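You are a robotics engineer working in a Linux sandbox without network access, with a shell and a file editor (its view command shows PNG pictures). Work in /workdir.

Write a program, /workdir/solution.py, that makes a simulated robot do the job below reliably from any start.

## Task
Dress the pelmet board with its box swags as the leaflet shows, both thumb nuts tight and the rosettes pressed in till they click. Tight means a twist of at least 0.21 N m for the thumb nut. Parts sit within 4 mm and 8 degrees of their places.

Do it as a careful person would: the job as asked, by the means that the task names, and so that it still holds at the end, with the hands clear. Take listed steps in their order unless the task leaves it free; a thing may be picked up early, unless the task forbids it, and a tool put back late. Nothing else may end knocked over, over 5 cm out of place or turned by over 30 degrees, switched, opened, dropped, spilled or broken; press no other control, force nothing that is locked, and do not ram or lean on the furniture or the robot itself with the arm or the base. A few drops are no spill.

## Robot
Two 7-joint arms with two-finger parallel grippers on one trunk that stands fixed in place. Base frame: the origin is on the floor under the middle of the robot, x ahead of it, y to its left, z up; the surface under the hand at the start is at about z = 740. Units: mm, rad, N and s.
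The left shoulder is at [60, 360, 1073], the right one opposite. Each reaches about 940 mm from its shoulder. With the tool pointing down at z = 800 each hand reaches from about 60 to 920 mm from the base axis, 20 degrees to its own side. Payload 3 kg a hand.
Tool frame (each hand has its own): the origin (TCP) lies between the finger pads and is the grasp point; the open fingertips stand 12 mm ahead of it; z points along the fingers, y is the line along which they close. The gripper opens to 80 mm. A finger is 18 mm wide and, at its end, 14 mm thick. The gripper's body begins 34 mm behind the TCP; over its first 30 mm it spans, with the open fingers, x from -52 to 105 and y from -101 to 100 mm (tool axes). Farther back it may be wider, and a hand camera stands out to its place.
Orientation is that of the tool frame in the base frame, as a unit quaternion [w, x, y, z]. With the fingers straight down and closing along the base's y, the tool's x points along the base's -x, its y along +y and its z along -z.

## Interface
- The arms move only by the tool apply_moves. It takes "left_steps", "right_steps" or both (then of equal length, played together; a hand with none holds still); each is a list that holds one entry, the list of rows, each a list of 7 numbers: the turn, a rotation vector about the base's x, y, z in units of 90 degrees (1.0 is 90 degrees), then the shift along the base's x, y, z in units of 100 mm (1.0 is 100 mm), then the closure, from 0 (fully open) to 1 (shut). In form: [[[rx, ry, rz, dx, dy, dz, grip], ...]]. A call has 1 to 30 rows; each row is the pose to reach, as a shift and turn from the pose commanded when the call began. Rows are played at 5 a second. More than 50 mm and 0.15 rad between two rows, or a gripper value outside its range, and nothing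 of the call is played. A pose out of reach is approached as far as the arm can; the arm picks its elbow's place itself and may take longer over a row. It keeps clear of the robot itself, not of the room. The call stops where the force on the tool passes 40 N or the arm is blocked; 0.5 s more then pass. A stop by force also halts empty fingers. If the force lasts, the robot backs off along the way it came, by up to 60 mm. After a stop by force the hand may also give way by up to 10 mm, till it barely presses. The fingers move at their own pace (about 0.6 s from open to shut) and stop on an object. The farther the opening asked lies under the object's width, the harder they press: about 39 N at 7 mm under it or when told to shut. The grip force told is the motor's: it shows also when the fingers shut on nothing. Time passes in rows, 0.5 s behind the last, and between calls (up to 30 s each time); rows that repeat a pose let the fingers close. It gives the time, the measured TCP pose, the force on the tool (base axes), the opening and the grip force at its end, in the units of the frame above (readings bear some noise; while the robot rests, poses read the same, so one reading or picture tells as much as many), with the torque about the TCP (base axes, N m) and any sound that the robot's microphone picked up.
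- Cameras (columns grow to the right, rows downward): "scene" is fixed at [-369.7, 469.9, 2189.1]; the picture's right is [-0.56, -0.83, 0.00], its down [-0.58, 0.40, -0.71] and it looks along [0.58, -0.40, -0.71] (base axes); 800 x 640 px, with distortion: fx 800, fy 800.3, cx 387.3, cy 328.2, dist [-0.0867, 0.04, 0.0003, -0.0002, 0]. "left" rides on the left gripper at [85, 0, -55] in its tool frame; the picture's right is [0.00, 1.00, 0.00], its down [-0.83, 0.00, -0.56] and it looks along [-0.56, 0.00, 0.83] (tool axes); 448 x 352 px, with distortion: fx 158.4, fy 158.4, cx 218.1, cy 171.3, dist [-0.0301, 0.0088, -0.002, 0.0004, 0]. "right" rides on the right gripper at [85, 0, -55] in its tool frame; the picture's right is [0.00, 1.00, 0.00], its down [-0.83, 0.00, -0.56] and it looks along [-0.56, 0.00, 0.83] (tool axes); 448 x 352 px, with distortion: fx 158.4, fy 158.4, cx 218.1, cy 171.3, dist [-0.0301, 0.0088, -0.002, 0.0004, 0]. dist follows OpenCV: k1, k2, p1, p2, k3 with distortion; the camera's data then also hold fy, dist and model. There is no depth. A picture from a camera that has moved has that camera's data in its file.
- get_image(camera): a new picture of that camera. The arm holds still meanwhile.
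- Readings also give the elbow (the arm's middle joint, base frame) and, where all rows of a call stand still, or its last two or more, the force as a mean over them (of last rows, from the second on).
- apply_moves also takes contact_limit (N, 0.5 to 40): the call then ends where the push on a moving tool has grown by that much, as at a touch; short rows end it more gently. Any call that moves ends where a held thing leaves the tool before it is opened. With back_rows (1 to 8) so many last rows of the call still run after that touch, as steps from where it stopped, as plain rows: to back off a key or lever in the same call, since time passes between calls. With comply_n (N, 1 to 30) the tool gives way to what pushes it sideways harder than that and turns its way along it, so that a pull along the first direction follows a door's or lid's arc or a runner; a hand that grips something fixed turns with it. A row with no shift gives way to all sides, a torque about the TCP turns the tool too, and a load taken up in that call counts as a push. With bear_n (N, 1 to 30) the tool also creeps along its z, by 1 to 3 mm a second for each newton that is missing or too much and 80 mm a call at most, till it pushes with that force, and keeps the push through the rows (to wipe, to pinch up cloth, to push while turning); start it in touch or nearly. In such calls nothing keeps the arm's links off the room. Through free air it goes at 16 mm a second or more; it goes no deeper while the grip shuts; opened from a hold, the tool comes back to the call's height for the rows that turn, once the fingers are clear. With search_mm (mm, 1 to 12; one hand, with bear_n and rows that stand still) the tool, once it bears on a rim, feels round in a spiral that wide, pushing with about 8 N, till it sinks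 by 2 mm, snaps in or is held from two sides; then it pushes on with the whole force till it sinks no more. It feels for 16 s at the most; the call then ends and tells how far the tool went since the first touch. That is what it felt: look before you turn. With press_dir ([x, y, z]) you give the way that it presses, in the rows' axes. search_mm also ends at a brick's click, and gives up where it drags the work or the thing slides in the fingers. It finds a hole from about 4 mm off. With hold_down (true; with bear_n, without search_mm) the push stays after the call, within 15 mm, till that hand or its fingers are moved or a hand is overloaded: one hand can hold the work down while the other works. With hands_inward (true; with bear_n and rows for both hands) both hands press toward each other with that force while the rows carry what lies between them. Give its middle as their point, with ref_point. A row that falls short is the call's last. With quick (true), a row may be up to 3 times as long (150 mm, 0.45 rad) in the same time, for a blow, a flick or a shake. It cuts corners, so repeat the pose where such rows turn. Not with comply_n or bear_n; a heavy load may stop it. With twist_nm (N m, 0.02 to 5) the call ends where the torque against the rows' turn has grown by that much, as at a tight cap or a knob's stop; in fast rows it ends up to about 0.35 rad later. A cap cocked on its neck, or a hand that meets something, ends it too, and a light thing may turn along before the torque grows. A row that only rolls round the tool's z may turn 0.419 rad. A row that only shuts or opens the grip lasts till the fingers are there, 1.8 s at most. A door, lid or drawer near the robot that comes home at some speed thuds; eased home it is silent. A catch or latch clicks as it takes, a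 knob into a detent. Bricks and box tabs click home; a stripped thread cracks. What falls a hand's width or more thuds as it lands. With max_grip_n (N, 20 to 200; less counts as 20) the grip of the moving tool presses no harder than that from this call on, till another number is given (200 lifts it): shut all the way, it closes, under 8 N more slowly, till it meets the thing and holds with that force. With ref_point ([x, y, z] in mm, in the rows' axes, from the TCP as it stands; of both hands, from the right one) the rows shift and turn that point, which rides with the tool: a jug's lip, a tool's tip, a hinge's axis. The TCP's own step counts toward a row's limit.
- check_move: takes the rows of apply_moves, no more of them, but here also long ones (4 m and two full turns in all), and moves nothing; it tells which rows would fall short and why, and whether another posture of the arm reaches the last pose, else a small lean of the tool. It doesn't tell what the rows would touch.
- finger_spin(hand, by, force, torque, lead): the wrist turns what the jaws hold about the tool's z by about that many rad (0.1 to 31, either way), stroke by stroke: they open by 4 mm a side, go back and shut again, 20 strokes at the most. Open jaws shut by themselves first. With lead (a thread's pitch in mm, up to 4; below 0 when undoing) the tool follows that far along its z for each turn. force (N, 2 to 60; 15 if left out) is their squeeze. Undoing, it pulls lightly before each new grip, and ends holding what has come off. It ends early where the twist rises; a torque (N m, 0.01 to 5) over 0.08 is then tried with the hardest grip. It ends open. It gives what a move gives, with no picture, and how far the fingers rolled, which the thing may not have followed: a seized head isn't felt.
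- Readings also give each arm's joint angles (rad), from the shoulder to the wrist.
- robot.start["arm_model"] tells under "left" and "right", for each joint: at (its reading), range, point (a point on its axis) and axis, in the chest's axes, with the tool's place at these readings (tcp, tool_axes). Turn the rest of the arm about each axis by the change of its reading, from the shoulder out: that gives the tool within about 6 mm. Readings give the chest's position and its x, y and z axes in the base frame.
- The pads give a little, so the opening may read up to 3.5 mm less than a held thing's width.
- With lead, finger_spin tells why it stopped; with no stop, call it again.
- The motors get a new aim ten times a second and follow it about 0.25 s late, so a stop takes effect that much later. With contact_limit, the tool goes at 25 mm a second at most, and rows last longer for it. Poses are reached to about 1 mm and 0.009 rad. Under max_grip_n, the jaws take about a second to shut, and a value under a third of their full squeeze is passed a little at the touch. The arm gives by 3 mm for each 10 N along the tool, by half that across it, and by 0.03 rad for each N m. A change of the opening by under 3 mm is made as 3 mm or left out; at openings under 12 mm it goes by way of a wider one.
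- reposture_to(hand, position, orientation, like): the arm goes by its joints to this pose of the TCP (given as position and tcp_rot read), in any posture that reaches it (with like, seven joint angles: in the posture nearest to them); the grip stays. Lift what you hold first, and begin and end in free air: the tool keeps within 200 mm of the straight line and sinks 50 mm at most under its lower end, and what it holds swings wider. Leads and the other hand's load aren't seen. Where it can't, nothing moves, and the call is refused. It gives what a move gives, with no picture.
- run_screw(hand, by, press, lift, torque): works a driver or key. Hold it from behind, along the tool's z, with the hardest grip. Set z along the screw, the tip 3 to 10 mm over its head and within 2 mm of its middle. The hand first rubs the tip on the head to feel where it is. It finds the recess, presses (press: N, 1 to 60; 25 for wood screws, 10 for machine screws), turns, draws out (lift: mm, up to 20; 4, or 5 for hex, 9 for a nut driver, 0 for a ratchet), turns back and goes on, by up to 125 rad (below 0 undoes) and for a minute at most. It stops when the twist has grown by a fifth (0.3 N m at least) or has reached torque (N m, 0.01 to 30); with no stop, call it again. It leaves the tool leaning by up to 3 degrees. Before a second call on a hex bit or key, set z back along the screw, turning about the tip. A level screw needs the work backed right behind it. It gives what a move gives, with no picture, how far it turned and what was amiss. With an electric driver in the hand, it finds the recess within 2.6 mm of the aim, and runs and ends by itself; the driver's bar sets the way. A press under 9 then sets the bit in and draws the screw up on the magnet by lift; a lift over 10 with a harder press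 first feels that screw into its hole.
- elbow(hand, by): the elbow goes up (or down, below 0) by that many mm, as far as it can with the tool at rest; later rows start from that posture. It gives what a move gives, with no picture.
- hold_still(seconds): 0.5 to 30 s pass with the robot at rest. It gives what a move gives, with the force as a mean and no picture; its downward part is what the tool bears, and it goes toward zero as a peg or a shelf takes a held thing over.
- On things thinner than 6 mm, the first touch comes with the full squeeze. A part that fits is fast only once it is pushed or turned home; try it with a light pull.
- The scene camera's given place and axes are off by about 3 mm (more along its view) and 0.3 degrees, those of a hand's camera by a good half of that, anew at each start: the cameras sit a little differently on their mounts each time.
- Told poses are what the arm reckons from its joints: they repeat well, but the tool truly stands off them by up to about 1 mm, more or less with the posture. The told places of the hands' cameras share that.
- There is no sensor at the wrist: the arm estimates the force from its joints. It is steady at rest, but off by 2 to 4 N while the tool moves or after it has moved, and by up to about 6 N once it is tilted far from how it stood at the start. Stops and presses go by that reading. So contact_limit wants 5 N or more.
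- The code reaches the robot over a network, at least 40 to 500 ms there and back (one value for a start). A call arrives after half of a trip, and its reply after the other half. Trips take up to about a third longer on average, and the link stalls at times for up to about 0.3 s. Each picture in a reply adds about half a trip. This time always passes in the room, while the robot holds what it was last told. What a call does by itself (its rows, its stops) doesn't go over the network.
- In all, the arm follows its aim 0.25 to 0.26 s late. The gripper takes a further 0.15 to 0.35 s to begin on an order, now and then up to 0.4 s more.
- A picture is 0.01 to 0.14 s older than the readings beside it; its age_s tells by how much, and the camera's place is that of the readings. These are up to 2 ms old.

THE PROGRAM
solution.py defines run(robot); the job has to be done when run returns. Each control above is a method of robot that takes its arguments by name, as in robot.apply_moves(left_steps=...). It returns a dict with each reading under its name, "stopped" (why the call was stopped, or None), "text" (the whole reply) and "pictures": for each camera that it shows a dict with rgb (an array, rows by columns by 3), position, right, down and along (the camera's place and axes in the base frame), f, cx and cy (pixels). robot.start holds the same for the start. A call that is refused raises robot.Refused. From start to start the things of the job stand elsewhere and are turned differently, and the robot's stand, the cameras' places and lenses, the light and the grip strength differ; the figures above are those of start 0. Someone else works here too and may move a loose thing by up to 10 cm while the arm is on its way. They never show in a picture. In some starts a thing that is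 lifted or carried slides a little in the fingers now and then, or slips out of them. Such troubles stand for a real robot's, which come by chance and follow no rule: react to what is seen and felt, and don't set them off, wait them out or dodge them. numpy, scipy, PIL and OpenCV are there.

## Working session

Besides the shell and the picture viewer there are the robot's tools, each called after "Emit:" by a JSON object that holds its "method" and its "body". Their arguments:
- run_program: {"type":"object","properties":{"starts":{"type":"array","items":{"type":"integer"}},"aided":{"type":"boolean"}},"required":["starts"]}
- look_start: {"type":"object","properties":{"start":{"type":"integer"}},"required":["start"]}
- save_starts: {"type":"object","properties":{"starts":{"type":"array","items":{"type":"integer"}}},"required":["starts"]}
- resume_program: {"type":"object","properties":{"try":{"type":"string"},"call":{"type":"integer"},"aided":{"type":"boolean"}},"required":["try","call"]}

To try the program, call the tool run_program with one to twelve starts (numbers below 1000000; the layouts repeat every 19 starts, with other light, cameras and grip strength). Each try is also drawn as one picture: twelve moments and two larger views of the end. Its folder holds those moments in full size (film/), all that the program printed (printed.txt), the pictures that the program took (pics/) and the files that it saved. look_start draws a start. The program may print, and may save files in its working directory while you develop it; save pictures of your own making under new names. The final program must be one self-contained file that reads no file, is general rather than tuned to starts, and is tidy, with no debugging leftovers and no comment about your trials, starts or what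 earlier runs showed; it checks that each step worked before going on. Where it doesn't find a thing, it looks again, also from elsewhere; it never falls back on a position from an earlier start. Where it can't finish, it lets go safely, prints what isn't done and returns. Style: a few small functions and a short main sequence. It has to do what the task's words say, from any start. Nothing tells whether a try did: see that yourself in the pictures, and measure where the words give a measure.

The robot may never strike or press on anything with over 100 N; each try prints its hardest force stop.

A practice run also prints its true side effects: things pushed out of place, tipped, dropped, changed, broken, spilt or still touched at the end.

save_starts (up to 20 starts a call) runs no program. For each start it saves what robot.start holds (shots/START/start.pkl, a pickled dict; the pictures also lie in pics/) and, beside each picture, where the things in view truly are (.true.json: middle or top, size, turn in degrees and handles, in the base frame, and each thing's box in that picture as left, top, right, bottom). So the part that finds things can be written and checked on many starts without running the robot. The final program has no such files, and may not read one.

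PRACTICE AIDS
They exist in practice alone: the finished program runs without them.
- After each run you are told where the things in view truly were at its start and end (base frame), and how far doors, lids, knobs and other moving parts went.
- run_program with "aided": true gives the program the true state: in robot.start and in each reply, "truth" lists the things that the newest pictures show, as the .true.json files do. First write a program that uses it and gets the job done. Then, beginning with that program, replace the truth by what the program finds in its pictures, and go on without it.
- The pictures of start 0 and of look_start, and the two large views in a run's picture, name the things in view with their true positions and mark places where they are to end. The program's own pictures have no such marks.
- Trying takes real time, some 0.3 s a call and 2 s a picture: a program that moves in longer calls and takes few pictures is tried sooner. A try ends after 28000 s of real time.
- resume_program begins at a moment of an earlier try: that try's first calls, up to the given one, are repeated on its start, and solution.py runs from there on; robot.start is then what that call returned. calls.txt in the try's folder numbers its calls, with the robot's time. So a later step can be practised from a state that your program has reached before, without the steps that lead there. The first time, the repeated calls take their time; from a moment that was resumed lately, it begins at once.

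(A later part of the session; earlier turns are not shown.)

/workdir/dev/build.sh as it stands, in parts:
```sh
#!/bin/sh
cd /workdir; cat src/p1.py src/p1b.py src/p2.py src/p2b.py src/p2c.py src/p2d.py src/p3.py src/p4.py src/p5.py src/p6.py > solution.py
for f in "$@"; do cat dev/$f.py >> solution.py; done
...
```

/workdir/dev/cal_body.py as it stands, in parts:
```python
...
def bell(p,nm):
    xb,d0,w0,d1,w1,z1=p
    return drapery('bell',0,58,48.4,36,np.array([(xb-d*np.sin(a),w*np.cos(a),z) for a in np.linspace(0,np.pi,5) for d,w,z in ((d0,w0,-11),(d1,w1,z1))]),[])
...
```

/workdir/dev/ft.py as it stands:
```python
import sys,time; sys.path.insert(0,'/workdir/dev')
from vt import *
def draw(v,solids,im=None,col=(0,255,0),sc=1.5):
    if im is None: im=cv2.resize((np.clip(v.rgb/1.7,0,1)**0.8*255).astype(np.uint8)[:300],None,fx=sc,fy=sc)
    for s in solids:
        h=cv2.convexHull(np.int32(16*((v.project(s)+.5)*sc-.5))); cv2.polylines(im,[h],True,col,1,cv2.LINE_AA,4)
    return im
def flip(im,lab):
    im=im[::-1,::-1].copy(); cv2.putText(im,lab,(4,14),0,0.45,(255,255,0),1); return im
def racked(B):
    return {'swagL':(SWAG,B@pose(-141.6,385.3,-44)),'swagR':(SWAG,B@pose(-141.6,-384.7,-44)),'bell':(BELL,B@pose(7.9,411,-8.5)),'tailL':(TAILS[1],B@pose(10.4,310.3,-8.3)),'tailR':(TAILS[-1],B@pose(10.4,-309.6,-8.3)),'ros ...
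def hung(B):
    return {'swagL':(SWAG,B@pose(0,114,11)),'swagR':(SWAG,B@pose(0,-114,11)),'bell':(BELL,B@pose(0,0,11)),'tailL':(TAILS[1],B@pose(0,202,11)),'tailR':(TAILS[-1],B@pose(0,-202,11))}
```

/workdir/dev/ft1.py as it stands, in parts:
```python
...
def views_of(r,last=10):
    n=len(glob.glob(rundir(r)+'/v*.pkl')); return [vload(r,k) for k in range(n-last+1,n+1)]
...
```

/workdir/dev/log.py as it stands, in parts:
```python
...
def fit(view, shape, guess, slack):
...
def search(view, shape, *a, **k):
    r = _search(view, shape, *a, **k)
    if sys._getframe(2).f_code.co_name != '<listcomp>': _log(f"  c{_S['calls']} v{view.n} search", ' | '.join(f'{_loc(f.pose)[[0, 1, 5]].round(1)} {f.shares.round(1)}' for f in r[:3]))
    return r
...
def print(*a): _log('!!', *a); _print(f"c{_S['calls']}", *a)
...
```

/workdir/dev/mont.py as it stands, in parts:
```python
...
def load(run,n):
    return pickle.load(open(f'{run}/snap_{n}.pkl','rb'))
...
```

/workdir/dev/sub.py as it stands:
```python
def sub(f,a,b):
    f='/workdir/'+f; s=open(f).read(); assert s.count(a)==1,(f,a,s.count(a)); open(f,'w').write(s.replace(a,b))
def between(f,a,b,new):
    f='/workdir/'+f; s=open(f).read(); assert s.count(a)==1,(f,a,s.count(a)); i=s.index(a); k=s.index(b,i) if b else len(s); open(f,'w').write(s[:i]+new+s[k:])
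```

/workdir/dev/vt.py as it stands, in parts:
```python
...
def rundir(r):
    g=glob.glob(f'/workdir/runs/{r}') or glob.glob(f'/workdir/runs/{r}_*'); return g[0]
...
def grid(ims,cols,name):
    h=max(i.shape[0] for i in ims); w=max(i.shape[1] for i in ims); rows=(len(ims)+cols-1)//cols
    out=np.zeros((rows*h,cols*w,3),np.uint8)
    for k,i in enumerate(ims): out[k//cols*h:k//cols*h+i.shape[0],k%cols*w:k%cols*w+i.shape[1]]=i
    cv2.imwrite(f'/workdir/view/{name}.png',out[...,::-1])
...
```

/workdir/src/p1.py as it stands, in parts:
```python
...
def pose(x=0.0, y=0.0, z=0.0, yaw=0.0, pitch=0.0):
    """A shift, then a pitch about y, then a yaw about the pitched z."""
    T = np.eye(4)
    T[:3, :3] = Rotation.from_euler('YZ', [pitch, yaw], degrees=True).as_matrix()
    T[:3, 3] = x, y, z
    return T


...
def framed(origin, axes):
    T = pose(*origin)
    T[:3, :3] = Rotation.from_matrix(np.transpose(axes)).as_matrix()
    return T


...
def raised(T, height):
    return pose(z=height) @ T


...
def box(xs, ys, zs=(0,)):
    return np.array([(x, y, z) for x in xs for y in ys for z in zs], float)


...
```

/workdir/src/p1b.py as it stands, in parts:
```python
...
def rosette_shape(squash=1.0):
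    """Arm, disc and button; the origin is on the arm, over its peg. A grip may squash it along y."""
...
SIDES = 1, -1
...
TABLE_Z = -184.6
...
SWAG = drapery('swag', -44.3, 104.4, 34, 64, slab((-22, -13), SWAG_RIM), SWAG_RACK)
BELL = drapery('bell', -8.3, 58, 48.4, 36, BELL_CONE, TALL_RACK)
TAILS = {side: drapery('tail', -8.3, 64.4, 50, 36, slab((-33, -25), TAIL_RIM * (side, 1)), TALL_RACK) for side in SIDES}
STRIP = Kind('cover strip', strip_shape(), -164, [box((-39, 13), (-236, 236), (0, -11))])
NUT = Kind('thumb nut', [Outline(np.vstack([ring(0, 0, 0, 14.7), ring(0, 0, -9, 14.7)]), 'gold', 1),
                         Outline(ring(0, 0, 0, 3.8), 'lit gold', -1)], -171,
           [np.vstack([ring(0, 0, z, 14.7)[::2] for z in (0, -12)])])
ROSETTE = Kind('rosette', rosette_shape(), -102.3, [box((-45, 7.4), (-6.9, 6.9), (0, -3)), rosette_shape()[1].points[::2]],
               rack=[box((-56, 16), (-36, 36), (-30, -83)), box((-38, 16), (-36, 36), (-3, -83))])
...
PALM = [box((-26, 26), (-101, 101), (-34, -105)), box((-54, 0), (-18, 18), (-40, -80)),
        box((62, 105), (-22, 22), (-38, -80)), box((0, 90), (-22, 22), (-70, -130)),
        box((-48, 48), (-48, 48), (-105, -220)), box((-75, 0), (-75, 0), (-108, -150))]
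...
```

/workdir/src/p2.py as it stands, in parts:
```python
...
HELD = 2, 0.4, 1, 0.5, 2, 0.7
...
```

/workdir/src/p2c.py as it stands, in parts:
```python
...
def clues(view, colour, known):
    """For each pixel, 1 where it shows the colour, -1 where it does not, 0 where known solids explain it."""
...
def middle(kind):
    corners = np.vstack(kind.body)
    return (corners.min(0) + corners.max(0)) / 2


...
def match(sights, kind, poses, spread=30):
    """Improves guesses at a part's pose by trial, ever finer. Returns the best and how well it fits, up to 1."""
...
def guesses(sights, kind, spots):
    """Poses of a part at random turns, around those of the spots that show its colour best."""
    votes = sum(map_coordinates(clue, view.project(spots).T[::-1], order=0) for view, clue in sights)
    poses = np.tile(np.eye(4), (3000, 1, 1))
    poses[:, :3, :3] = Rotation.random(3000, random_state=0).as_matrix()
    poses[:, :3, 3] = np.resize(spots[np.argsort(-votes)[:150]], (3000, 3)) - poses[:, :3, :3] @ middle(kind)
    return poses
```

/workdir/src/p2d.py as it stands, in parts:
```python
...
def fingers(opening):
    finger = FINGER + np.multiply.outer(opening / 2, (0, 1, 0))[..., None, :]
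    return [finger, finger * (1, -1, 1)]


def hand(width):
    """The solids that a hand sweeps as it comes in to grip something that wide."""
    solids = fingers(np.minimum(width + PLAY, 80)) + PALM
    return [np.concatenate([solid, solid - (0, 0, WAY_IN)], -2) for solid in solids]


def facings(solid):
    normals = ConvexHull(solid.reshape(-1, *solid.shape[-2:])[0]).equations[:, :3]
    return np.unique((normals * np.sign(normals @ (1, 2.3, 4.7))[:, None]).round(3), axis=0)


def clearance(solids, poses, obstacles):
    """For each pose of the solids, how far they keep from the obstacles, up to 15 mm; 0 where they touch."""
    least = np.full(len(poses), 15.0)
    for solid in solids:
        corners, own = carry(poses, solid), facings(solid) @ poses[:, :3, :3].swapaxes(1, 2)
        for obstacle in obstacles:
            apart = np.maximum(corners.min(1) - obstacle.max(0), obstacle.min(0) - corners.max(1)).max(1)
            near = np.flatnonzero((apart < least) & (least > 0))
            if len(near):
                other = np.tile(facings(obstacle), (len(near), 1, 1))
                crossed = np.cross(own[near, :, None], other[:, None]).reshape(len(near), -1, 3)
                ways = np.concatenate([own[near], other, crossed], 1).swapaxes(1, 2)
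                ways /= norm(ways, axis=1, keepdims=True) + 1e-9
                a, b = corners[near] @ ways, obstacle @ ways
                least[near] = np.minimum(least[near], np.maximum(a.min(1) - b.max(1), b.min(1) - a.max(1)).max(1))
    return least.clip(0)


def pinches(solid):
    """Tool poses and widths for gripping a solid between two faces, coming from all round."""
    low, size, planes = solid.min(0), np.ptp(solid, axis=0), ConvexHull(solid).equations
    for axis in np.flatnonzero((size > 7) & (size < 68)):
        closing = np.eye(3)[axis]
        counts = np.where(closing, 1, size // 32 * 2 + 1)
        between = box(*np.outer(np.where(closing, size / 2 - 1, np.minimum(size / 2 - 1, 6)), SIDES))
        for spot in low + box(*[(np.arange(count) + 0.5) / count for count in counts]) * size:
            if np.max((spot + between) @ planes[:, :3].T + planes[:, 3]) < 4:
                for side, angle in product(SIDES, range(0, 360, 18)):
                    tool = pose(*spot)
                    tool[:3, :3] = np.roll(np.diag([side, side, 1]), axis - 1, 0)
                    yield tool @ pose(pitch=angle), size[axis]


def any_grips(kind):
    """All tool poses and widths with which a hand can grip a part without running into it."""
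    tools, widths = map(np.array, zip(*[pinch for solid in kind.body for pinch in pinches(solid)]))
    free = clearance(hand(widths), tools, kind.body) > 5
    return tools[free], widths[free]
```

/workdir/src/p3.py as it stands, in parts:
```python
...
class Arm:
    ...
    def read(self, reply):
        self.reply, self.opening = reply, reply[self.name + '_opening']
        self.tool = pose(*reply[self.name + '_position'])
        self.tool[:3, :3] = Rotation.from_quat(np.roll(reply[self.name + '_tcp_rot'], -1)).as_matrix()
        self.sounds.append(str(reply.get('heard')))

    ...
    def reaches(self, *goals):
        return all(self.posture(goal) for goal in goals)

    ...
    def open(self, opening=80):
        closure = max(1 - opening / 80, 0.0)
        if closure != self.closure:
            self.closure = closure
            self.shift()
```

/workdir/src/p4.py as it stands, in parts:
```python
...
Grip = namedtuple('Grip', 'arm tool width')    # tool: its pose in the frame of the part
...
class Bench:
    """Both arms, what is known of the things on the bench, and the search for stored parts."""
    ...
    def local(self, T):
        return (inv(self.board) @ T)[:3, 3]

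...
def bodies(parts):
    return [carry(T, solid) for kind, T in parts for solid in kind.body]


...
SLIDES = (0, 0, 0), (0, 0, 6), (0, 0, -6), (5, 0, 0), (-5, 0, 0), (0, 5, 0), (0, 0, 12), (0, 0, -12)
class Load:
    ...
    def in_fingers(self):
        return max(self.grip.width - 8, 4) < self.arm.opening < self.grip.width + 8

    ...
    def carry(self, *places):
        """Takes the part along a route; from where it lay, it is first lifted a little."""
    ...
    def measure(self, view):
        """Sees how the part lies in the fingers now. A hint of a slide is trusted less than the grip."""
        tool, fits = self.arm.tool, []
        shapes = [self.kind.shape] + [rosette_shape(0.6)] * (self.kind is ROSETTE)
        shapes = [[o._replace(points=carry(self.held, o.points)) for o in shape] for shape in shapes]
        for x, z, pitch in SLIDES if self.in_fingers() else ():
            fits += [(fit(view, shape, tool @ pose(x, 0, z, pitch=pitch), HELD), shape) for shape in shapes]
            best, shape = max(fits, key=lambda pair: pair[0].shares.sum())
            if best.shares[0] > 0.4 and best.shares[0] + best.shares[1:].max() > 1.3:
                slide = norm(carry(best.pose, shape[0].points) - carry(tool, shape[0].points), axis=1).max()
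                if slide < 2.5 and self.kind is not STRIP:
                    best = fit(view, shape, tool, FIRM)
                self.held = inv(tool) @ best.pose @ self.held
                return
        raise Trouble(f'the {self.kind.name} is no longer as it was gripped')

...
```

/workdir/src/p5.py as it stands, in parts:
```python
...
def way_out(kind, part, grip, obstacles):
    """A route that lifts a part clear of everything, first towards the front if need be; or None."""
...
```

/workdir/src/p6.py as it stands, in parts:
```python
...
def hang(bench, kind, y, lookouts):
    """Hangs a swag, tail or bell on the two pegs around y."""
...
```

```bash
cd /workdir; python3 - <<'E'
import sys; sys.path.insert(0,'dev')
from sub import *
sub('src/p4.py',"""        shapes = [self.kind.shape] + [rosette_shape(0.6)] * (self.kind is ROSETTE)
        shapes = [[o._replace(points=carry(self.held, o.points)) for o in shape] for shape in shapes]
        for x, z, pitch in SLIDES if self.in_fingers() else ():
            fits += [(fit(view, shape, tool @ pose(x, 0, z, pitch=pitch), HELD), shape) for shape in shapes]
            best, shape = max(fits, key=lambda pair: pair[0].shares.sum())
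""","""        shape = rosette_shape(min(self.arm.opening / 12.2, 1)) if self.kind is ROSETTE else self.kind.shape
        shape = [outline._replace(points=carry(self.held, outline.points)) for outline in shape]
        for x, z, pitch in SLIDES if self.in_fingers() else ():
            fits.append(fit(view, shape, tool @ pose(x, 0, z, pitch=pitch), HELD))
            best = max(fits, key=lambda found: found.shares.sum())
""")
E
for s in 0 1; do echo ---- $s; sed -n '/bell/,$p' runs/046_start$s/log.txt | grep -v "search\|TRUTH" | cut -c1-220 | head -60; done
```

```text
---- 0
== hang ['bell', 0] call 117
  c120 t192 l open/apply_ [-337.01  709.7   259.51   -0.3     0.11   -0.28] F [-0.9, -1.0, -0.4] o 79.6   
  c126 v25 home_in at [  9.91 410.79  -7.64  -0.     0.     0.18] moved [-0.02  0.6   0.78 -0.   -0.   -0.16] [0.86 1.   1.  ]
  c127 t205 l open/apply_ [   0.83  410.15   43.51   39.03    0.23 -175.54] F [-0.4, -0.2, 1.6] o 75.7   
  c129 t210 l open/apply_ [   1.13  410.48   -1.99   38.45   -0.49 -175.55] F [-2.0, 0.5, 1.6] o 57.3   
   DROP bell near [-59.   0.  21.] call 133
  c134 t221 l open/apply_ [ -67.34    0.22   26.71   39.5     0.22 -175.2 ] F [-0.7, -0.2, 0.6] o 0.0   
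!! the held thing left the tool; 5 more tries
  c135 t222 l open/apply_ [ -67.34    0.22   26.71   39.5     0.22 -175.2 ] F [-0.7, -0.3, 0.5] o 67.1   
  c136 t224 l open/apply_ [ -67.34    0.22   26.71   39.5     0.22 -175.2 ] F [-0.7, -0.3, 0.6] o 80.0   
  c142 t237 r open/apply_ [-337.42 -409.    259.01   -0.19   -0.     -0.05] F [-0.4, -1.2, -0.2] o 79.6   
  c168 match v[32, 33, 34, 35] q 0.84 centre [ -52.  -10. -171.] up [-0.9  -0.01  0.44] TRUE [ -54.   -7. -171.] tilt 62 vs 64  2s
  c179 match v[32, 33, 34, 35, 36, 37, 38] q 0.85 centre [ -52.   -9. -171.] up [-0.9   0.    0.43] TRUE [ -54.   -7. -171.] tilt 62 vs 64  4s
!! the bell lies out of reach; 4 more tries
  c210 match v[45, 46, 47, 48] q 0.84 centre [ -52.   -9. -171.] up [-0.9  -0.01  0.44] TRUE [ -54.   -7. -171.] tilt 62 vs 64  2s
  c221 match v[45, 46, 47, 48, 49, 50, 51] q 0.85 centre [ -52.   -9. -171.] up [-0.9  -0.    0.44] TRUE [ -54.   -7. -171.] tilt 62 vs 64  4s
!! the bell lies out of reach; 3 more tries
  c252 match v[58, 59, 60, 61] q 0.84 centre [ -52.   -9. -171.] up [-0.9  -0.01  0.43] TRUE [ -54.   -7. -171.] tilt 62 vs 64  2s
  c263 match v[58, 59, 60, 61, 62, 63, 64] q 0.85 centre [ -52.   -9. -171.] up [-0.9  -0.01  0.44] TRUE [ -54.   -7. -171.] tilt 62 vs 64  3s
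!! the bell lies out of reach; 2 more tries
  c294 match v[71, 72, 73, 74] q 0.83 centre [ -51.   -9. -171.] up [-0.89 -0.    0.45] TRUE [ -54.   -7. -171.] tilt 62 vs 63  2s
  c305 match v[71, 72, 73, 74, 75, 76, 77] q 0.85 centre [ -52.   -9. -171.] up [-0.89  0.    0.45] TRUE [ -54.   -7. -171.] tilt 62 vs 63  3s
!! the bell lies out of reach; 1 more tries
  c336 match v[84, 85, 86, 87] q 0.83 centre [ -52.   -9. -172.] up [-0.9   0.    0.43] TRUE [ -54.   -7. -171.] tilt 62 vs 65  2s
  c347 match v[84, 85, 86, 87, 88, 89, 90] q 0.85 centre [ -52.   -9. -171.] up [-0.9   0.    0.44] TRUE [ -54.   -7. -171.] tilt 62 vs 64  4s
!! the bell lies out of reach; 0 more tries
---- 1
== hang ['bell', 0] call 107
  c110 t190 l open/apply_ [-336.55  710.62  258.27    0.2    -0.      0.2 ] F [-1.7, 0.2, -0.9] o 79.6   
  c116 v25 home_in at [ 10.09 410.48  -8.13  -0.    -0.    -0.15] moved [ 0.31  0.83  0.28 -0.   -0.   -0.29] [0.77 1.   1.  ]
  c117 t204 l open/apply_ [  0.58 408.74  42.9  -39.04  -0.31 175.57] F [-0.6, -1.4, -1.5] o 75.6   
  c119 t209 l open/apply_ [   0.98  411.02   -2.7    38.88   -0.41 -175.66] F [-0.8, 0.7, -2.7] o 57.6   
   DROP bell near [-58. 137.  20.] call 123
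  c124 t219 l open/apply_ [-66.87 137.17  26.01 -39.01  -0.13 175.46] F [1.1, 0.2, -2.2] o 0.0   
!! the held thing left the tool; 5 more tries
  c125 t220 l open/apply_ [-66.87 137.27  26.01 -39.01  -0.13 175.46] F [1.2, 0.2, -2.1] o 67.6   
  c126 t222 l open/apply_ [-66.87 137.27  26.01 -39.01  -0.13 175.46] F [1.1, 0.3, -2.2] o 80.0   
  c132 t236 r open/apply_ [-337.28 -409.08  258.45    0.09   -0.34    0.2 ] F [-0.5, -0.3, 1.8] o 79.6   
  c158 match v[32, 33, 34, 35] q 0.80 centre [ -72.  195. -135.] up [-0.42 -0.27  0.87] TRUE [ -72.  195. -139.] tilt 27 vs 30  2s
  c170 match v[32, 33, 34, 35, 36, 37, 38] q 0.83 centre [ -72.  195. -136.] up [-0.43 -0.24  0.87] TRUE [ -72.  195. -139.] tilt 27 vs 29  3s
!! the bell lies out of reach; 4 more tries
  c200 match v[45, 46, 47, 48] q 0.80 centre [ -72.  195. -135.] up [-0.42 -0.26  0.87] TRUE [ -72.  195. -139.] tilt 27 vs 29  2s
  c212 match v[45, 46, 47, 48, 49, 50, 51] q 0.84 centre [ -73.  194. -136.] up [-0.46 -0.25  0.85] TRUE [ -72.  195. -139.] tilt 27 vs 32  4s
   PLAN [('r', [-29.0, 0.0, -6.0], [0.8, 0.0, -0.6], 58), ('l', [-32.0, 0.0, -104.0], [0.0, 0.8, 0.6], 16), ('r', [-13.0, 0.0, 5.0], [0.0, 0.0, -1.0], 48)] down [ 0.43 -0.24 -0.87] out 56 1s
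  c218 match v[45, 46, 47, 48, 49, 50, 51, 52] q 0.87 centre [ -72.  195. -137.] up [-0.45 -0.2   0.87] TRUE [ -72.  195. -139.] tilt 27 vs 29 moved [-0.1 -0.7  0.2  2.1 -1.4  2.8] 3s
  c219 t430 r open/apply_ [-80.43 217.24 -46.82 -14.75 -25.6    1.13] F [0.8, 0.1, 2.0] o 75.6   
  c221 t435 r open/apply_ [-62.13 205.02 -86.42 -11.5  -26.52   2.29] F [-0.6, -0.3, 1.7] o 58.0   
      drift [ 0.57  1.02 -0.7   0.02 -0.05 -0.05]
      drift [ 0.04  0.72 -1.01 -0.03 -0.01 -0.09]
  c230 match v[53, 54, 55] q 0.86 centre [-124.  160.  245.] up [-0.87 -0.16 -0.46] TRUE [-122.  160.  246.] tilt 117 vs 118 moved [-0.1 -1.3  0.7  1.2 -1.8 -0.4] 1s
  c231 t456 l open/apply_ [-120.73  220.92  303.98  -61.19  -26.19    5.2 ] F [1.4, 0.9, -1.6] o 33.6   
  c233 t460 l open/apply_ [-101.45  186.4   282.39  -61.8   -24.5     5.92] F [-1.0, 1.0, -1.6] o 16.4   
  c234 t462 r open/apply_ [-150.79  115.9   234.62   64.2    46.94 -108.59] F [-1.3, -0.9, 1.3] o 67.0   
  c235 t463 r open/apply_ [-150.79  115.9   234.62   64.2    46.94 -108.59] F [-1.3, -0.9, 1.3] o 80.0   
  c244 match v[56, 57, 58] q 0.81 centre [-132.  153.  253.] up [-0.32 -0.85  0.43] TRUE [-131.  158.  253.] tilt 65 vs 65 moved [-1.4  2.5  2.  -0.1 -0.7 -1.5] 2s
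  c245 t483 r open/apply_ [-150.32   61.63  299.64   60.87   33.72  -68.83] F [-0.2, -2.4, 2.1] o 66.0   
  c247 t488 r open/apply_ [-142.09   98.82  279.03   59.92   35.07  -69.84] F [-0.8, -1.7, 2.8] o 47.6   
  c248 t489 l open/apply_ [-109.24  198.78  240.29  -60.86   33.64   68.61] F [1.2, 0.6, -2.7] o 25.2   
  c249 t491 l open/apply_ [-109.14  198.78  240.09  -60.86   33.64   68.61] F [1.2, 0.7, -2.8] o 79.6   
!! it found no way there; 3 more tries
  c257 t520 r move/apply_ [-109.36 -540.34  -59.7     0.43    0.11   -0.15] F [-0.6, -0.1, 1.9] o 47.6  row 5 (right hand): touch 
  c258 t522 r open/apply_ [-110.26 -540.14  -59.6    -0.14   -0.34   -0.15] F [0.1, -0.4, 1.9] o 57.6   
  c264 t534 r open/apply_ [-336.48 -409.48  258.15    0.2     0.46    0.31] F [0.1, 0.1, 1.2] o 80.0   
  c290 match v[65, 66, 67, 68] q 0.53 centre [-117. -562. -133.] up [-0.71  0.66 -0.24] TRUE [-117. -584. -176.] tilt 69 vs 104  2s
  c301 match v[65, 66, 67, 68, 69, 70, 71] q 0.64 centre [-119. -584. -176.] up [-0.94 -0.05  0.33] TRUE [-117. -584. -176.] tilt 69 vs 71  4s
   PLAN [('r', [-29.0, 0.0, -6.0], [1.0, 0.0, -0.3], 58), ('l', [-32.0, 0.0, -104.0], [0.0, 0.8, 0.6], 16), ('r', [-13.0, 0.0, 5.0], [0.0, 0.0, -1.0], 48)] down [-0.05 -0.01 -1.  ] out 25 1s
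  c306 match v[65, 66, 67, 68, 69, 70, 71, 72] q 0.79 centre [-118. -583. -174.] up [-0.96  0.02  0.29] TRUE [-117. -584. -176.] tilt 69 vs 73 moved [ 0.6  2.5 -0.9  0.   2.2  4.2] 3s
  c307 t631 r open/apply_ [-118.21 -625.56 -101.06   -3.1     1.52  -93.49] F [0.1, 0.1, 1.0] o 76.0   
  c309 t635 r open/apply_ [-119.91 -627.08 -145.56    2.16    0.11  -92.05] F [-0.7, -0.3, 1.1] o 58.2   
      drift [ 0.5   0.5  -1.04 -0.01  0.01 -0.05]
      drift [ 0.85  0.21 -1.02 -0.02 -0.01 -0.07]
  c318 match v[73, 74, 75] q 0.86 centre [-122.  161.  249.] up [-0.75 -0.03 -0.66] TRUE [-120.  161.  248.] tilt 131 vs 131 moved [-3.6 -0.5  1.  -0.1 -3.9  0.9] 1s
  c319 t656 l open/apply_ [-127.33  211.73  316.68  -52.39  -35.58   -6.78] F [0.9, -0.2, -3.3] o 34.2   
  c321 t661 l open/apply_ [-107.45  181.71  293.39  -55.86  -34.38   -5.11] F [1.3, -0.2, -2.0] o 16.0   
  c322 t662 r open/apply_ [-146.38  122.2   224.32   64.81   38.87 -108.67] F [-0.2, -0.7, 1.8] o 67.0   
  c323 t663 r open/apply_ [-146.38  122.1   224.32   64.81   38.87 -108.67] F [0.0, -0.6, 1.9] o 80.0   
  c332 match v[76, 77, 78] q 0.82 centre [-134.  151.  254.] up [-0.3  -0.84  0.45] TRUE [-133.  157.  254.] tilt 64 vs 63 moved [ 2.5 -0.4  3.4  2.1  1.4 -3.5] 2s
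  c333 t684 r open/apply_ [-150.62   61.93  299.04   61.     33.72  -68.7 ] F [-0.5, -1.3, 1.0] o 66.0   
  c335 t689 r open/apply_ [-147.7    98.32  281.23   60.1    33.16  -73.34] F [3.7, -1.0, 2.0] o 47.6   
  c336 t690 l open/apply_ [-109.04  199.68  240.39  -60.7    33.36   68.7 ] F [1.6, -0.7, -1.0] o 24.8   
  c337 t692 l open/apply_ [-109.04  199.68  240.39  -60.7    33.36   68.7 ] F [1.6, -0.8, -1.1] o 80.0   
  c343 v79 measure at  moved [ 0.98  0.06  0.56  0.28  2.17 -0.76] [0.54 1.   1.  ]
  c343 v79 locate at [ 0.22  0.29  0.38 -0.    0.    0.  ] moved [ 0.22  0.29  0.38 -0.    0.    0.  ] [1. 1.]
  c346 t716 r sink/apply_ [-12.55   0.23  19.37   1.76  -1.63  89.31] F [-0.1, -0.6, 1.7] o 47.4  row 19 (right hand): touch 
  c347 v80 measure at  moved [-1.09 -0.01  1.3   0.21  0.27 -0.49] [0.94 1.   0.95]
  c348 t718 r open/apply_ [-12.55   0.33  19.37   1.76  -1.63  89.31] F [-0.1, -0.2, 1.8] o 57.4   
  c350 v81 check_placed at [ 0.24  0.94 11.5   0.15 -0.13  0.57] moved [ 0.01  0.66  0.12  0.15 -0.13  0.57] [0.91 1.   1.  ]
```

View /workdir/runs/046_start1/film.png

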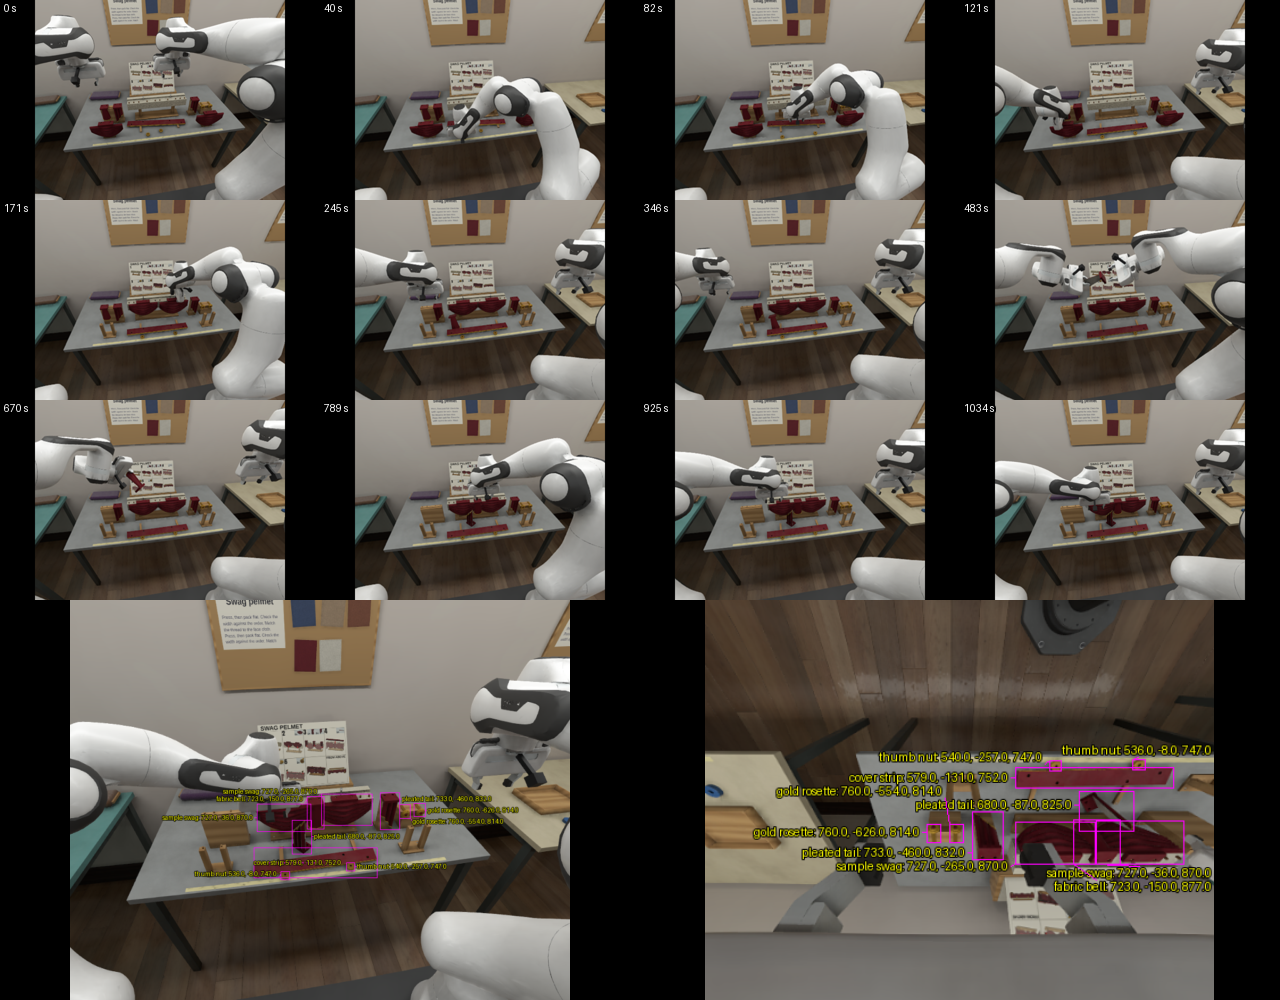

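```bash
cd /workdir; sed -n 246,258p runs/046_start1/calls.txt | cut -c1-330; sed -n '/== hang \[.tail/,$p' runs/046_start1/log.txt | grep -v "search\|TRUTH" | cut -c1-220 | head -30; cat > dev/pt.py <<'E'
import sys,time,os; sys.path.insert(0,'/workdir/dev')
from ft import *
exec(''.join(open(f'/workdir/src/{n}.py').read() for n in ('p3','p4','p5','p6')))
class FakeRobot:
    def __init__(s,start): s.start=start
def kind_of(name,body):
    for k in (SWAG,BELL,TAILS[1],TAILS[-1],STRIP,NUT,ROSETTE):
        if k.name==name and k.body[0].shape==body[0].shape and np.allclose(k.body[0],body[0],atol=8): return k
def plans_of(r):
    out=[]
    for name,body,part,goals,obstacles,board,start in pickle.load(open(rundir(r)+'/plans.pkl','rb')):
        b=Bench(FakeRobot(start)); b.board=board; arms={a.name:a for a in b.arms}
        out.append((b,kind_of(name,body),part,[Grip(arms[n],t,w) for n,t,w in goals],obstacles))
    return out
def wire(solids,board,cols,name='a',span=(-260,120,-250,250),sc=1.6):
    ims=[]
    x0,x1,y0,y1=span
    for proj,size in ((lambda p:np.c_[y1-p[:,1],x1-p[:,0]],(y1-y0,x1-x0)),(lambda p:np.c_[p[:,0]-x0,180-p[:,2]],(x1-x0,380))):
        im=np.full((int(size[1]*sc),int(size[0]*sc),3),255,np.uint8)
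        for ss,c in zip(solids,cols):
            for s in ss:
                h=cv2.convexHull(np.int32(16*sc*proj(carry(inv(board),s)))); cv2.polylines(im,[h],True,c,1,cv2.LINE_AA,4)
        ims.append(im)
    return ims
E
cat > dev/t1.py <<'E'
from pt import *
ims=[]
for r,i in (('046_start0',0),('046_start1',0),('046_start1',-1)):
    b,kind,part,goals,obst=plans_of(r)[i]
    tools,widths=any_grips(kind)
    free,up=clearance(hand(widths),part@tools,obst),-(part@tools)[:,2,2]
    print(r,kind.name,len(tools),'free>2',np.sum(free>2),'and up',np.sum((free>2)&(up>.45)), 'goals',[g.arm.name for g in goals])
    for k in np.flatnonzero(free>2)[:20]: print('   ',tools[k][:3,3].round(0),widths[k].round(0),free[k].round(1),(inv(b.board)@part@tools[k])[:3,2].round(2),[way_out(kind,part,Grip(a,tools[k],widths[k]),obst) is not None for a in b.arms],[a.reaches(part@tools[k]) for a in b.arms])
    y=b.local(part)[1]
    ims+=wire([obst,bodies([(kind,part)])],b.board,[(0,0,0),(255,0,0)],span=(-260,120,y-190,y+190),sc=1.1)
grid(ims,4,'a')
E
cd dev; python3 t1.py
```

```text
246 485.8 s apply_moves
247 487.8 s apply_moves
248 489.1 s apply_moves
249 490.9 s apply_moves
250 493.6 s apply_moves
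251 496.4 s reposture_to
252 497.6 s apply_moves
253 502.4 s reposture_to
254 507.7 s apply_moves
255 513.0 s apply_moves
256 518.3 s apply_moves
257 520.1 s apply_moves
258 521.5 s apply_moves
== hang ['tail', 202] call 350
  c357 v83 home_in at [ 10.21 310.32  -7.18  -0.     0.    -0.15] moved [ 0.07  1.17  1.05 -0.   -0.   -0.15] [1. 1. 1.]
  c358 t736 l open/apply_ [ -4.17 309.64  41.44   0.36  -0.02 -90.11] F [-1.2, 0.2, -0.1] o 68.0   
  c360 t740 l open/apply_ [ -3.67 309.92  -1.96  -0.15  -0.27 -90.19] F [-0.7, 0.2, -0.3] o 49.4   
   DROP tail near [-58. 229.  20.] call 364
  c365 t749 l open/apply_ [-71.42 228.27  24.97  -0.02   0.24 -90.03] F [-1.5, 0.7, -1.0] o 0.0   
!! the held thing left the tool; 5 more tries
  c366 t751 l open/apply_ [-71.42 228.17  24.97  -0.02   0.24 -90.03] F [-1.3, 0.6, -1.0] o 59.2   
  c367 t752 l open/apply_ [-71.42 228.27  24.97  -0.02   0.24 -90.03] F [-1.5, 0.7, -1.2] o 80.0   
  c378 t770 r open/apply_ [-336.88 -409.38  259.15    0.2     0.23   -0.15] F [0.2, 0.2, 2.0] o 80.0   
  c386 match v[87, 88, 89, 90] q 0.33 centre [ -60.   80. -102.] up [ 0.32  0.04 -0.94] TRUE [-57.  63. -99.] tilt 180 vs 161  3s
  c398 match v[87, 88, 89, 90, 91, 92, 93] q 0.37 centre [ -59.   66. -104.] up [ 0.11 -0.   -0.99] TRUE [-57.  63. -99.] tilt 180 vs 174  5s
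!! the tail lies out of reach; 4 more tries
  c416 match v[97, 98, 99, 100] q 0.27 centre [-64.  75. -99.] up [ 0.27 -0.12 -0.95] TRUE [-57.  63. -99.] tilt 180 vs 163  3s
  c428 match v[97, 98, 99, 100, 101, 102, 103] q 0.37 centre [ -58.   66. -105.] up [ 0.08  0.   -1.  ] TRUE [-57.  63. -99.] tilt 180 vs 175  5s
!! the tail lies out of reach; 3 more tries
  c446 match v[107, 108, 109, 110] q 0.34 centre [ -60.   80. -101.] up [ 0.3   0.07 -0.95] TRUE [-57.  63. -99.] tilt 180 vs 162  3s
  c458 match v[107, 108, 109, 110, 111, 112, 113] q 0.26 centre [-63.  75. -98.] up [ 0.21 -0.18 -0.96] TRUE [-57.  63. -99.] tilt 180 vs 164  5s
!! the tail is not to be found on the bench; 2 more tries
  c476 match v[117, 118, 119, 120] q 0.31 centre [ -60.   76. -101.] up [ 0.27  0.04 -0.96] TRUE [-57.  63. -99.] tilt 180 vs 164  3s
  c488 match v[117, 118, 119, 120, 121, 122, 123] q 0.36 centre [ -61.   66. -102.] up [ 0.1  -0.03 -0.99] TRUE [-57.  63. -99.] tilt 180 vs 174  5s
!! the tail lies out of reach; 1 more tries
  c506 match v[127, 128, 129, 130] q 0.30 centre [ -62.   69. -102.] up [ 0.13  0.06 -0.99] TRUE [-57.  63. -99.] tilt 180 vs 172  3s
  c518 match v[127, 128, 129, 130, 131, 132, 133] q 0.36 centre [-54.  87. -97.] up [ 0.22 -0.36 -0.91] TRUE [-57.  63. -99.] tilt 180 vs 155  5s
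!! the tail lies out of reach; 0 more tries
046_start0 bell 172 free>2 0 and up 0 goals ['right', 'right', 'left']
046_start1 bell 172 free>2 6 and up 3 goals ['right', 'right', 'left']
    [-29.   0.  -6.] 58.0 14.1 [ 0.71 -0.22 -0.67] [False, False] [True, False]
    [-29.   0.  -6.] 58.0 11.1 [ 0.45 -0.24 -0.86] [False, False] [True, True]
    [-29.   0.  -6.] 58.0 14.1 [ 0.89 -0.17 -0.43] [False, False] [True, True]
    [-29.   0.  -6.] 58.0 3.5 [ 0.99 -0.1  -0.14] [False, False] [True, True]
    [-13.   0.  -6.] 58.0 7.5 [ 0.71 -0.22 -0.67] [False, False] [True, False]
    [-13.   0.  -6.] 58.0 7.6 [ 0.89 -0.17 -0.43] [False, False] [True, True]
046_start1 tail 334 free>2 0 and up 0 goals ['right', 'left']
```

View /workdir/view/a.png

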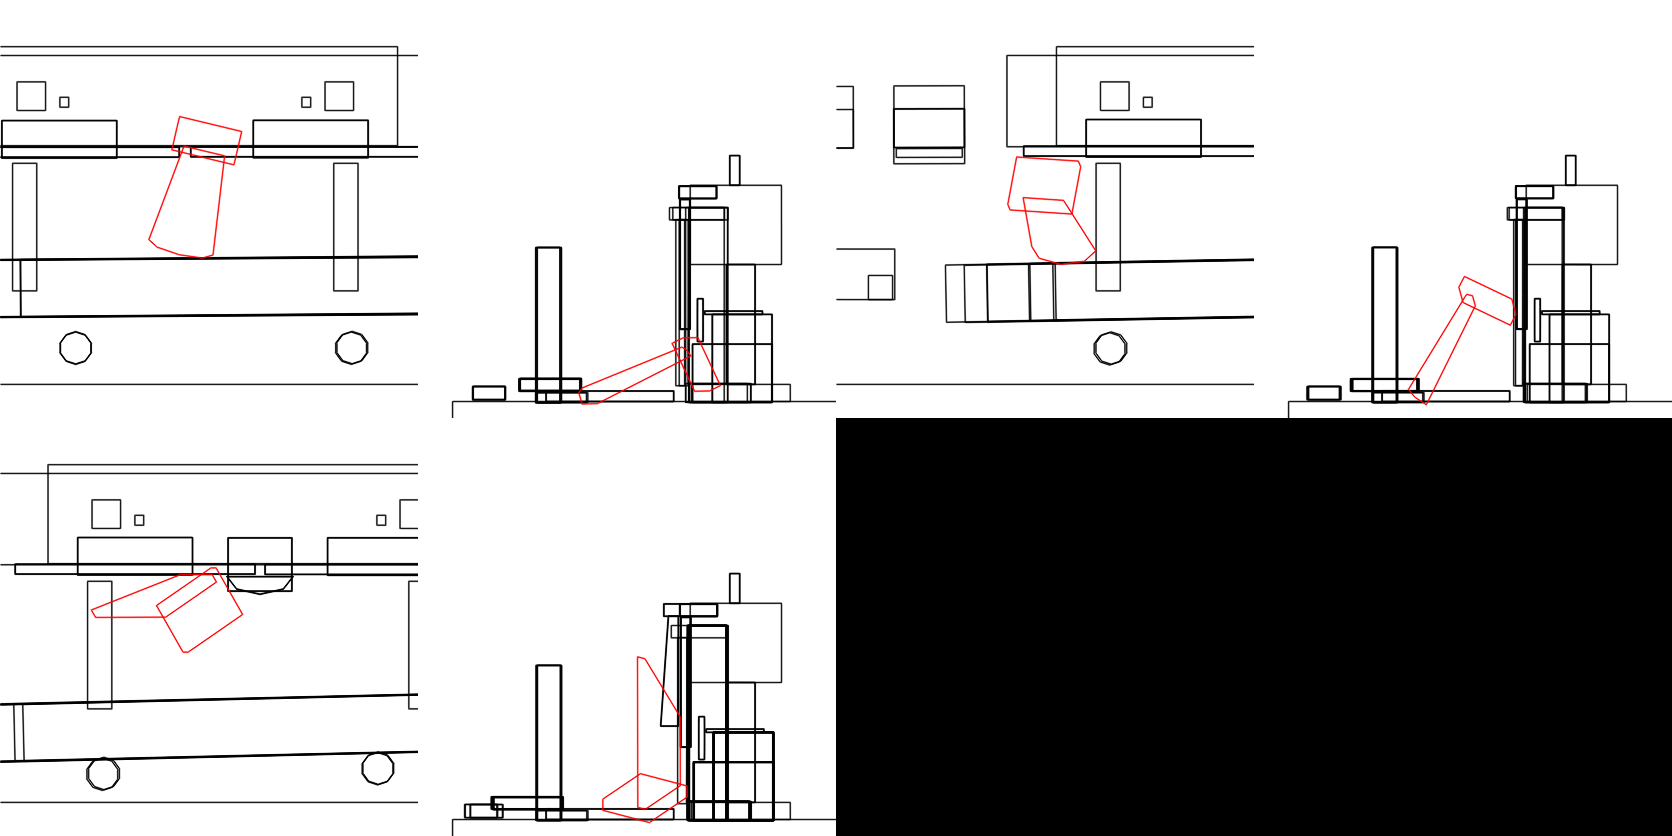

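```bash
cd /workdir
cat > dev/mkset.py <<'E'
from pt import *
import re
from ft1 import views_of
start=pickle.load(open(rundir('046_start0')+'/plans.pkl','rb'))[0][-1]
out=[]
for s in (0,1,2,3,5,6,9,13):
    r=f'040_start{s}'; V=views_of(r); B=V[0].d['board']; R=racked(B); H=hung(B)
    v=min(V,key=lambda v:norm((inv(B)@v.tool)[:2,3]-(-130,0)))
    st=search(v,STRIP.shape,raised(B,STRIP.rest),(-260,-25),(-300,300),np.arange(-10,11,2))[0].pose
    for l in open(rundir(r)+'/log.txt'):
        if 'DROPPED' not in l: continue
        c=np.array(re.search(r'\[(.*?)\]',l).group(1).split(),float)
        name='bell' if 'bell' in l else 'tailL' if c[1]>0 else 'tailR'; kind=R[name][0]
        known=bodies([H['swagL'],H['swagR'],(STRIP,st)])
        W=sorted(V,key=lambda v:abs((inv(B)@v.tool)[1,3]-c[1]))[:4]
        sights=[(v,clues(v,'red',known)) for v in W]
        spots=carry(B,box(np.arange(-240,60,10),np.arange(c[1]-100,c[1]+100,10),np.arange(TABLE_Z,30,10)))
        T,q=match(sights,kind,guesses(sights,kind,spots))
        print(r,name,'%.2f'%q,c.round(0),carry(inv(B)@T,middle(kind))[0].round(0),(inv(B)@T)[2,:3].round(1))
        if norm(c[:3]-carry(inv(B)@T,middle(kind))[0])<20: out.append((r,name,inv(B)@T,inv(B)@st))
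pickle.dump((out,B,start),open('/workdir/dev/set1.pkl','wb'))
E
cd dev; python3 mkset.py
```

```text
040_start0 bell 0.84 [ -52.    1. -125.] [ -49.    0. -127.] [-0. -0.  1.]
040_start0 tailL 0.59 [ -49.  170. -135.] [ -50.  165. -131.] [ 0.2  0.9 -0.3]
040_start0 tailR 0.72 [ -33. -226. -153.] [ -33. -223. -154.] [ 0.1 -1.   0.1]
040_start1 bell 0.79 [ -71.  186. -138.] [ -68.  185. -141.] [-0.5 -0.1  0.9]
040_start1 tailL 0.73 [-130.  261. -132.] [ -95.  173. -137.] [-0.5 -0.8  0.4]
040_start1 tailR 0.56 [ -61. -121. -153.] [ -64. -120. -149.] [ 0.2 -1.  -0. ]
040_start2 bell 0.86 [ -55.   -3. -128.] [ -56.   -2. -127.] [-0.1  0.   1. ]
040_start2 tailL 0.00 [ -59.  317. -160.] [  9. 187. -69.] [-0.1  0.8 -0.5]
040_start2 tailR 0.74 [ -46. -229. -155.] [ -46. -224. -154.] [ 0.1 -1.   0.1]
040_start3 bell 0.88 [-167.  290. -162.] [ -8. 314. -63.] [0.1 0.  1. ]
040_start5 bell 0.70 [-100.  271. -177.] [-100.  271. -177.] [-0.9 -0.   0.4]
040_start5 tailL 0.54 [ -50.  108. -153.] [ -50.  106. -151.] [ 0.2  1.  -0. ]
040_start5 tailR 0.66 [ -58. -234. -154.] [ -57. -231. -155.] [ 0.1 -1.   0.2]
040_start6 bell 0.73 [ -62.  240. -161.] [ -56.  241. -139.] [-0.4  0.9 -0. ]
040_start6 tailL 0.73 [ -43.  265. -143.] [ -40.  261. -143.] [-0.2  1.  -0.1]
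040_start6 tailR 0.27 [ -68.  -56. -100.] [ -97.  -44. -103.] [-0.4 -0.  -0.9]
040_start9 bell 0.70 [ -52.   -5. -126.] [ -76.  -42. -113.] [-0.4 -0.6  0.7]
040_start9 tailL 0.59 [ -66.  114. -152.] [ -72.   18. -134.] [-0.3  0.5  0.8]
040_start9 tailR 0.56 [-58. -70. -99.] [ -79.  -48. -117.] [-0.3 -0.6  0.8]
040_start13 bell 0.66 [ -91.  353. -121.] [ -72.  200. -147.] [0.1 1.  0.1]
040_start13 tailL 0.61 [ -63.  225. -154.] [ -64.  222. -155.] [0.1 1.  0.1]
040_start13 tailR 0.83 [ -27. -240. -163.] [ -23. -235. -163.] [-0.3 -0.9  0.2]
```

```bash
cd /workdir; python3 - <<'E'
import sys; sys.path.insert(0,'dev')
from sub import *
between('src/p2d.py','def clearance(',None,'''def clearance(solids, poses, obstacles):
    """For each pose of the solids, how far they keep from the obstacles (up to 15 mm; below 0 where they overlap)."""
    least = np.full(len(poses), 15.0)
    for solid in solids:
        corners, own = carry(poses, solid), facings(solid) @ poses[:, :3, :3].swapaxes(1, 2)
        for obstacle in obstacles:
            apart = np.maximum(corners.min(1) - obstacle.max(0), obstacle.min(0) - corners.max(1)).max(1)
            near = np.flatnonzero((apart < least) & (least > -10))
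            if len(near):
                other = np.tile(facings(obstacle), (len(near), 1, 1))
                crossed = np.cross(own[near, :, None], other[:, None]).reshape(len(near), -1, 3)
                ways = np.concatenate([own[near], other, crossed + 1e-6], 1).swapaxes(1, 2)
                ways /= norm(ways, axis=1, keepdims=True)
                a, b = corners[near] @ ways, obstacle @ ways
                least[near] = np.minimum(least[near], np.maximum(a.min(1) - b.max(1), b.min(1) - a.max(1)).max(1))
    return least


def pinches(solid):
    """Places where the pads can take a solid between them: the axis along which they close, the middle, the width."""
    low, size, planes = solid.min(0), np.ptp(solid, axis=0), ConvexHull(solid).equations
    cells = low + box(*[np.arange(1, length, 2) for length in size])
    cells = cells[(cells @ planes[:, :3].T + planes[:, 3]).max(1) < 0]
    for axis in np.flatnonzero(size < 68):
        across = np.arange(3) != axis
        for spot in low + size * box(*[(np.arange(count) + 0.5) / count for count in across * (size // 32) * 2 + 1]):
            aside = abs(cells - spot)[:, across].max(1)
            if aside.min() < 1.5:
                pinched, beside = cells[aside < 8], cells[aside < 16, axis]
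                width = np.ptp(pinched[:, axis])
                spot[axis] = pinched[:, axis].min() + width / 2
                if np.ptp(beside) < width + 5 and np.ptp(pinched, axis=0)[across].max() > 11:
                    yield axis, spot, width + 2


def any_grips(kind):
    """Tool poses, widths and firmness of all grips on a part that a hand can take without running into it."""
    grips = [(framed(spot, np.roll(np.diag([side, side, 1]), axis - 1, 1)) @ pose(pitch=angle) @ pose(z=-shallow), width, not shallow)
             for solid in kind.body for axis, spot, width in pinches(solid)
             for side, angle, shallow in product(SIDES, range(0, 360, 15), (0, 7))]
    tools, widths, firm = map(np.array, zip(*grips))
    free = clearance(hand(widths), tools, kind.body) > 3
    return tools[free], widths[free], firm[free]
''')
E
cat > dev/t2.py <<'E'
from pt import *
D,B,start=pickle.load(open('set1.pkl','rb'))
b=Bench(FakeRobot(start)); b.board=B; R=racked(B); H=hung(B)
G={}
ims=[]
for r,name,L,S in D:
    kind=R[name][0]; part=B@L
    parts=[H['swagL'],H['swagR'],(STRIP,B@S)]+{'bell':[R['tailL'],R['tailR']],'tailL':[H['bell'],R['tailR']],'tailR':[H['bell'],H['tailL']]}[name]
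    b.racks=[carry(T,s) for k,T in R.values() for s in k.rack]
    obst=b.obstacles(parts)
    t=time.time()
    if name not in G: G[name]=any_grips(kind); print(name,len(G[name][0]),'%.1fs'%(time.time()-t))
    tools,widths,firm=G[name]
    free,up=clearance(hand(widths),part@tools,obst),-(part@tools)[:,2,2]
    ok=np.flatnonzero((free>2)&(up>0.1)); reach=[k for k in ok if any(a.reaches(part@tools[k]) for a in b.arms)]
    print(r,name,carry(L,middle(kind))[0].round(0),'free',len(ok),'reach',len(reach),'firm',firm[reach].sum(),'best free %.0f'%free.max(),'%.1fs'%(time.time()-t))
    y=L[1,3]; k=[max(reach,key=lambda k:free[k])] if reach else []
    w=wire([obst,bodies([(kind,part)])]+[[carry(part@tools[i],s) for s in fingers(widths[i])+PALM] for i in k],B,[(0,0,0),(255,0,0),(0,0,255)],span=(-260,120,y-190,y+190),sc=0.6)
    ims.append(np.hstack(w))
grid(ims,3,'a')
E
cd dev; python3 t2.py
```

```text
bell 1129 0.5s
040_start0 bell [ -49.    0. -127.] free 32 reach 32 firm 15 best free 15 2.9s
tailL 1137 0.5s
040_start0 tailL [ -50.  165. -131.] free 1 reach 1 firm 0 best free 3 0.9s
tailR 1137 0.5s
040_start0 tailR [ -33. -223. -154.] free 0 reach 0 firm 0 best free -4 0.8s
040_start1 bell [ -68.  185. -141.] free 38 reach 38 firm 14 best free 15 1.4s
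040_start1 tailR [ -64. -120. -149.] free 7 reach 7 firm 3 best free 15 0.7s
040_start2 bell [ -56.   -2. -127.] free 35 reach 32 firm 15 best free 15 1.7s
040_start2 tailR [ -46. -224. -154.] free 0 reach 0 firm 0 best free -5 0.3s
040_start5 bell [-100.  271. -177.] free 3 reach 3 firm 1 best free 3 0.4s
040_start5 tailL [ -50.  106. -151.] free 2 reach 2 firm 0 best free 7 0.4s
040_start5 tailR [ -57. -231. -155.] free 1 reach 0 firm 0 best free 4 0.4s
040_start6 tailL [ -40.  261. -143.] free 1 reach 1 firm 0 best free 3 0.4s
040_start13 tailL [ -64.  222. -155.] free 6 reach 6 firm 2 best free 13 0.5s
040_start13 tailR [ -23. -235. -163.] free 0 reach 0 firm 0 best free -10 0.3s
```

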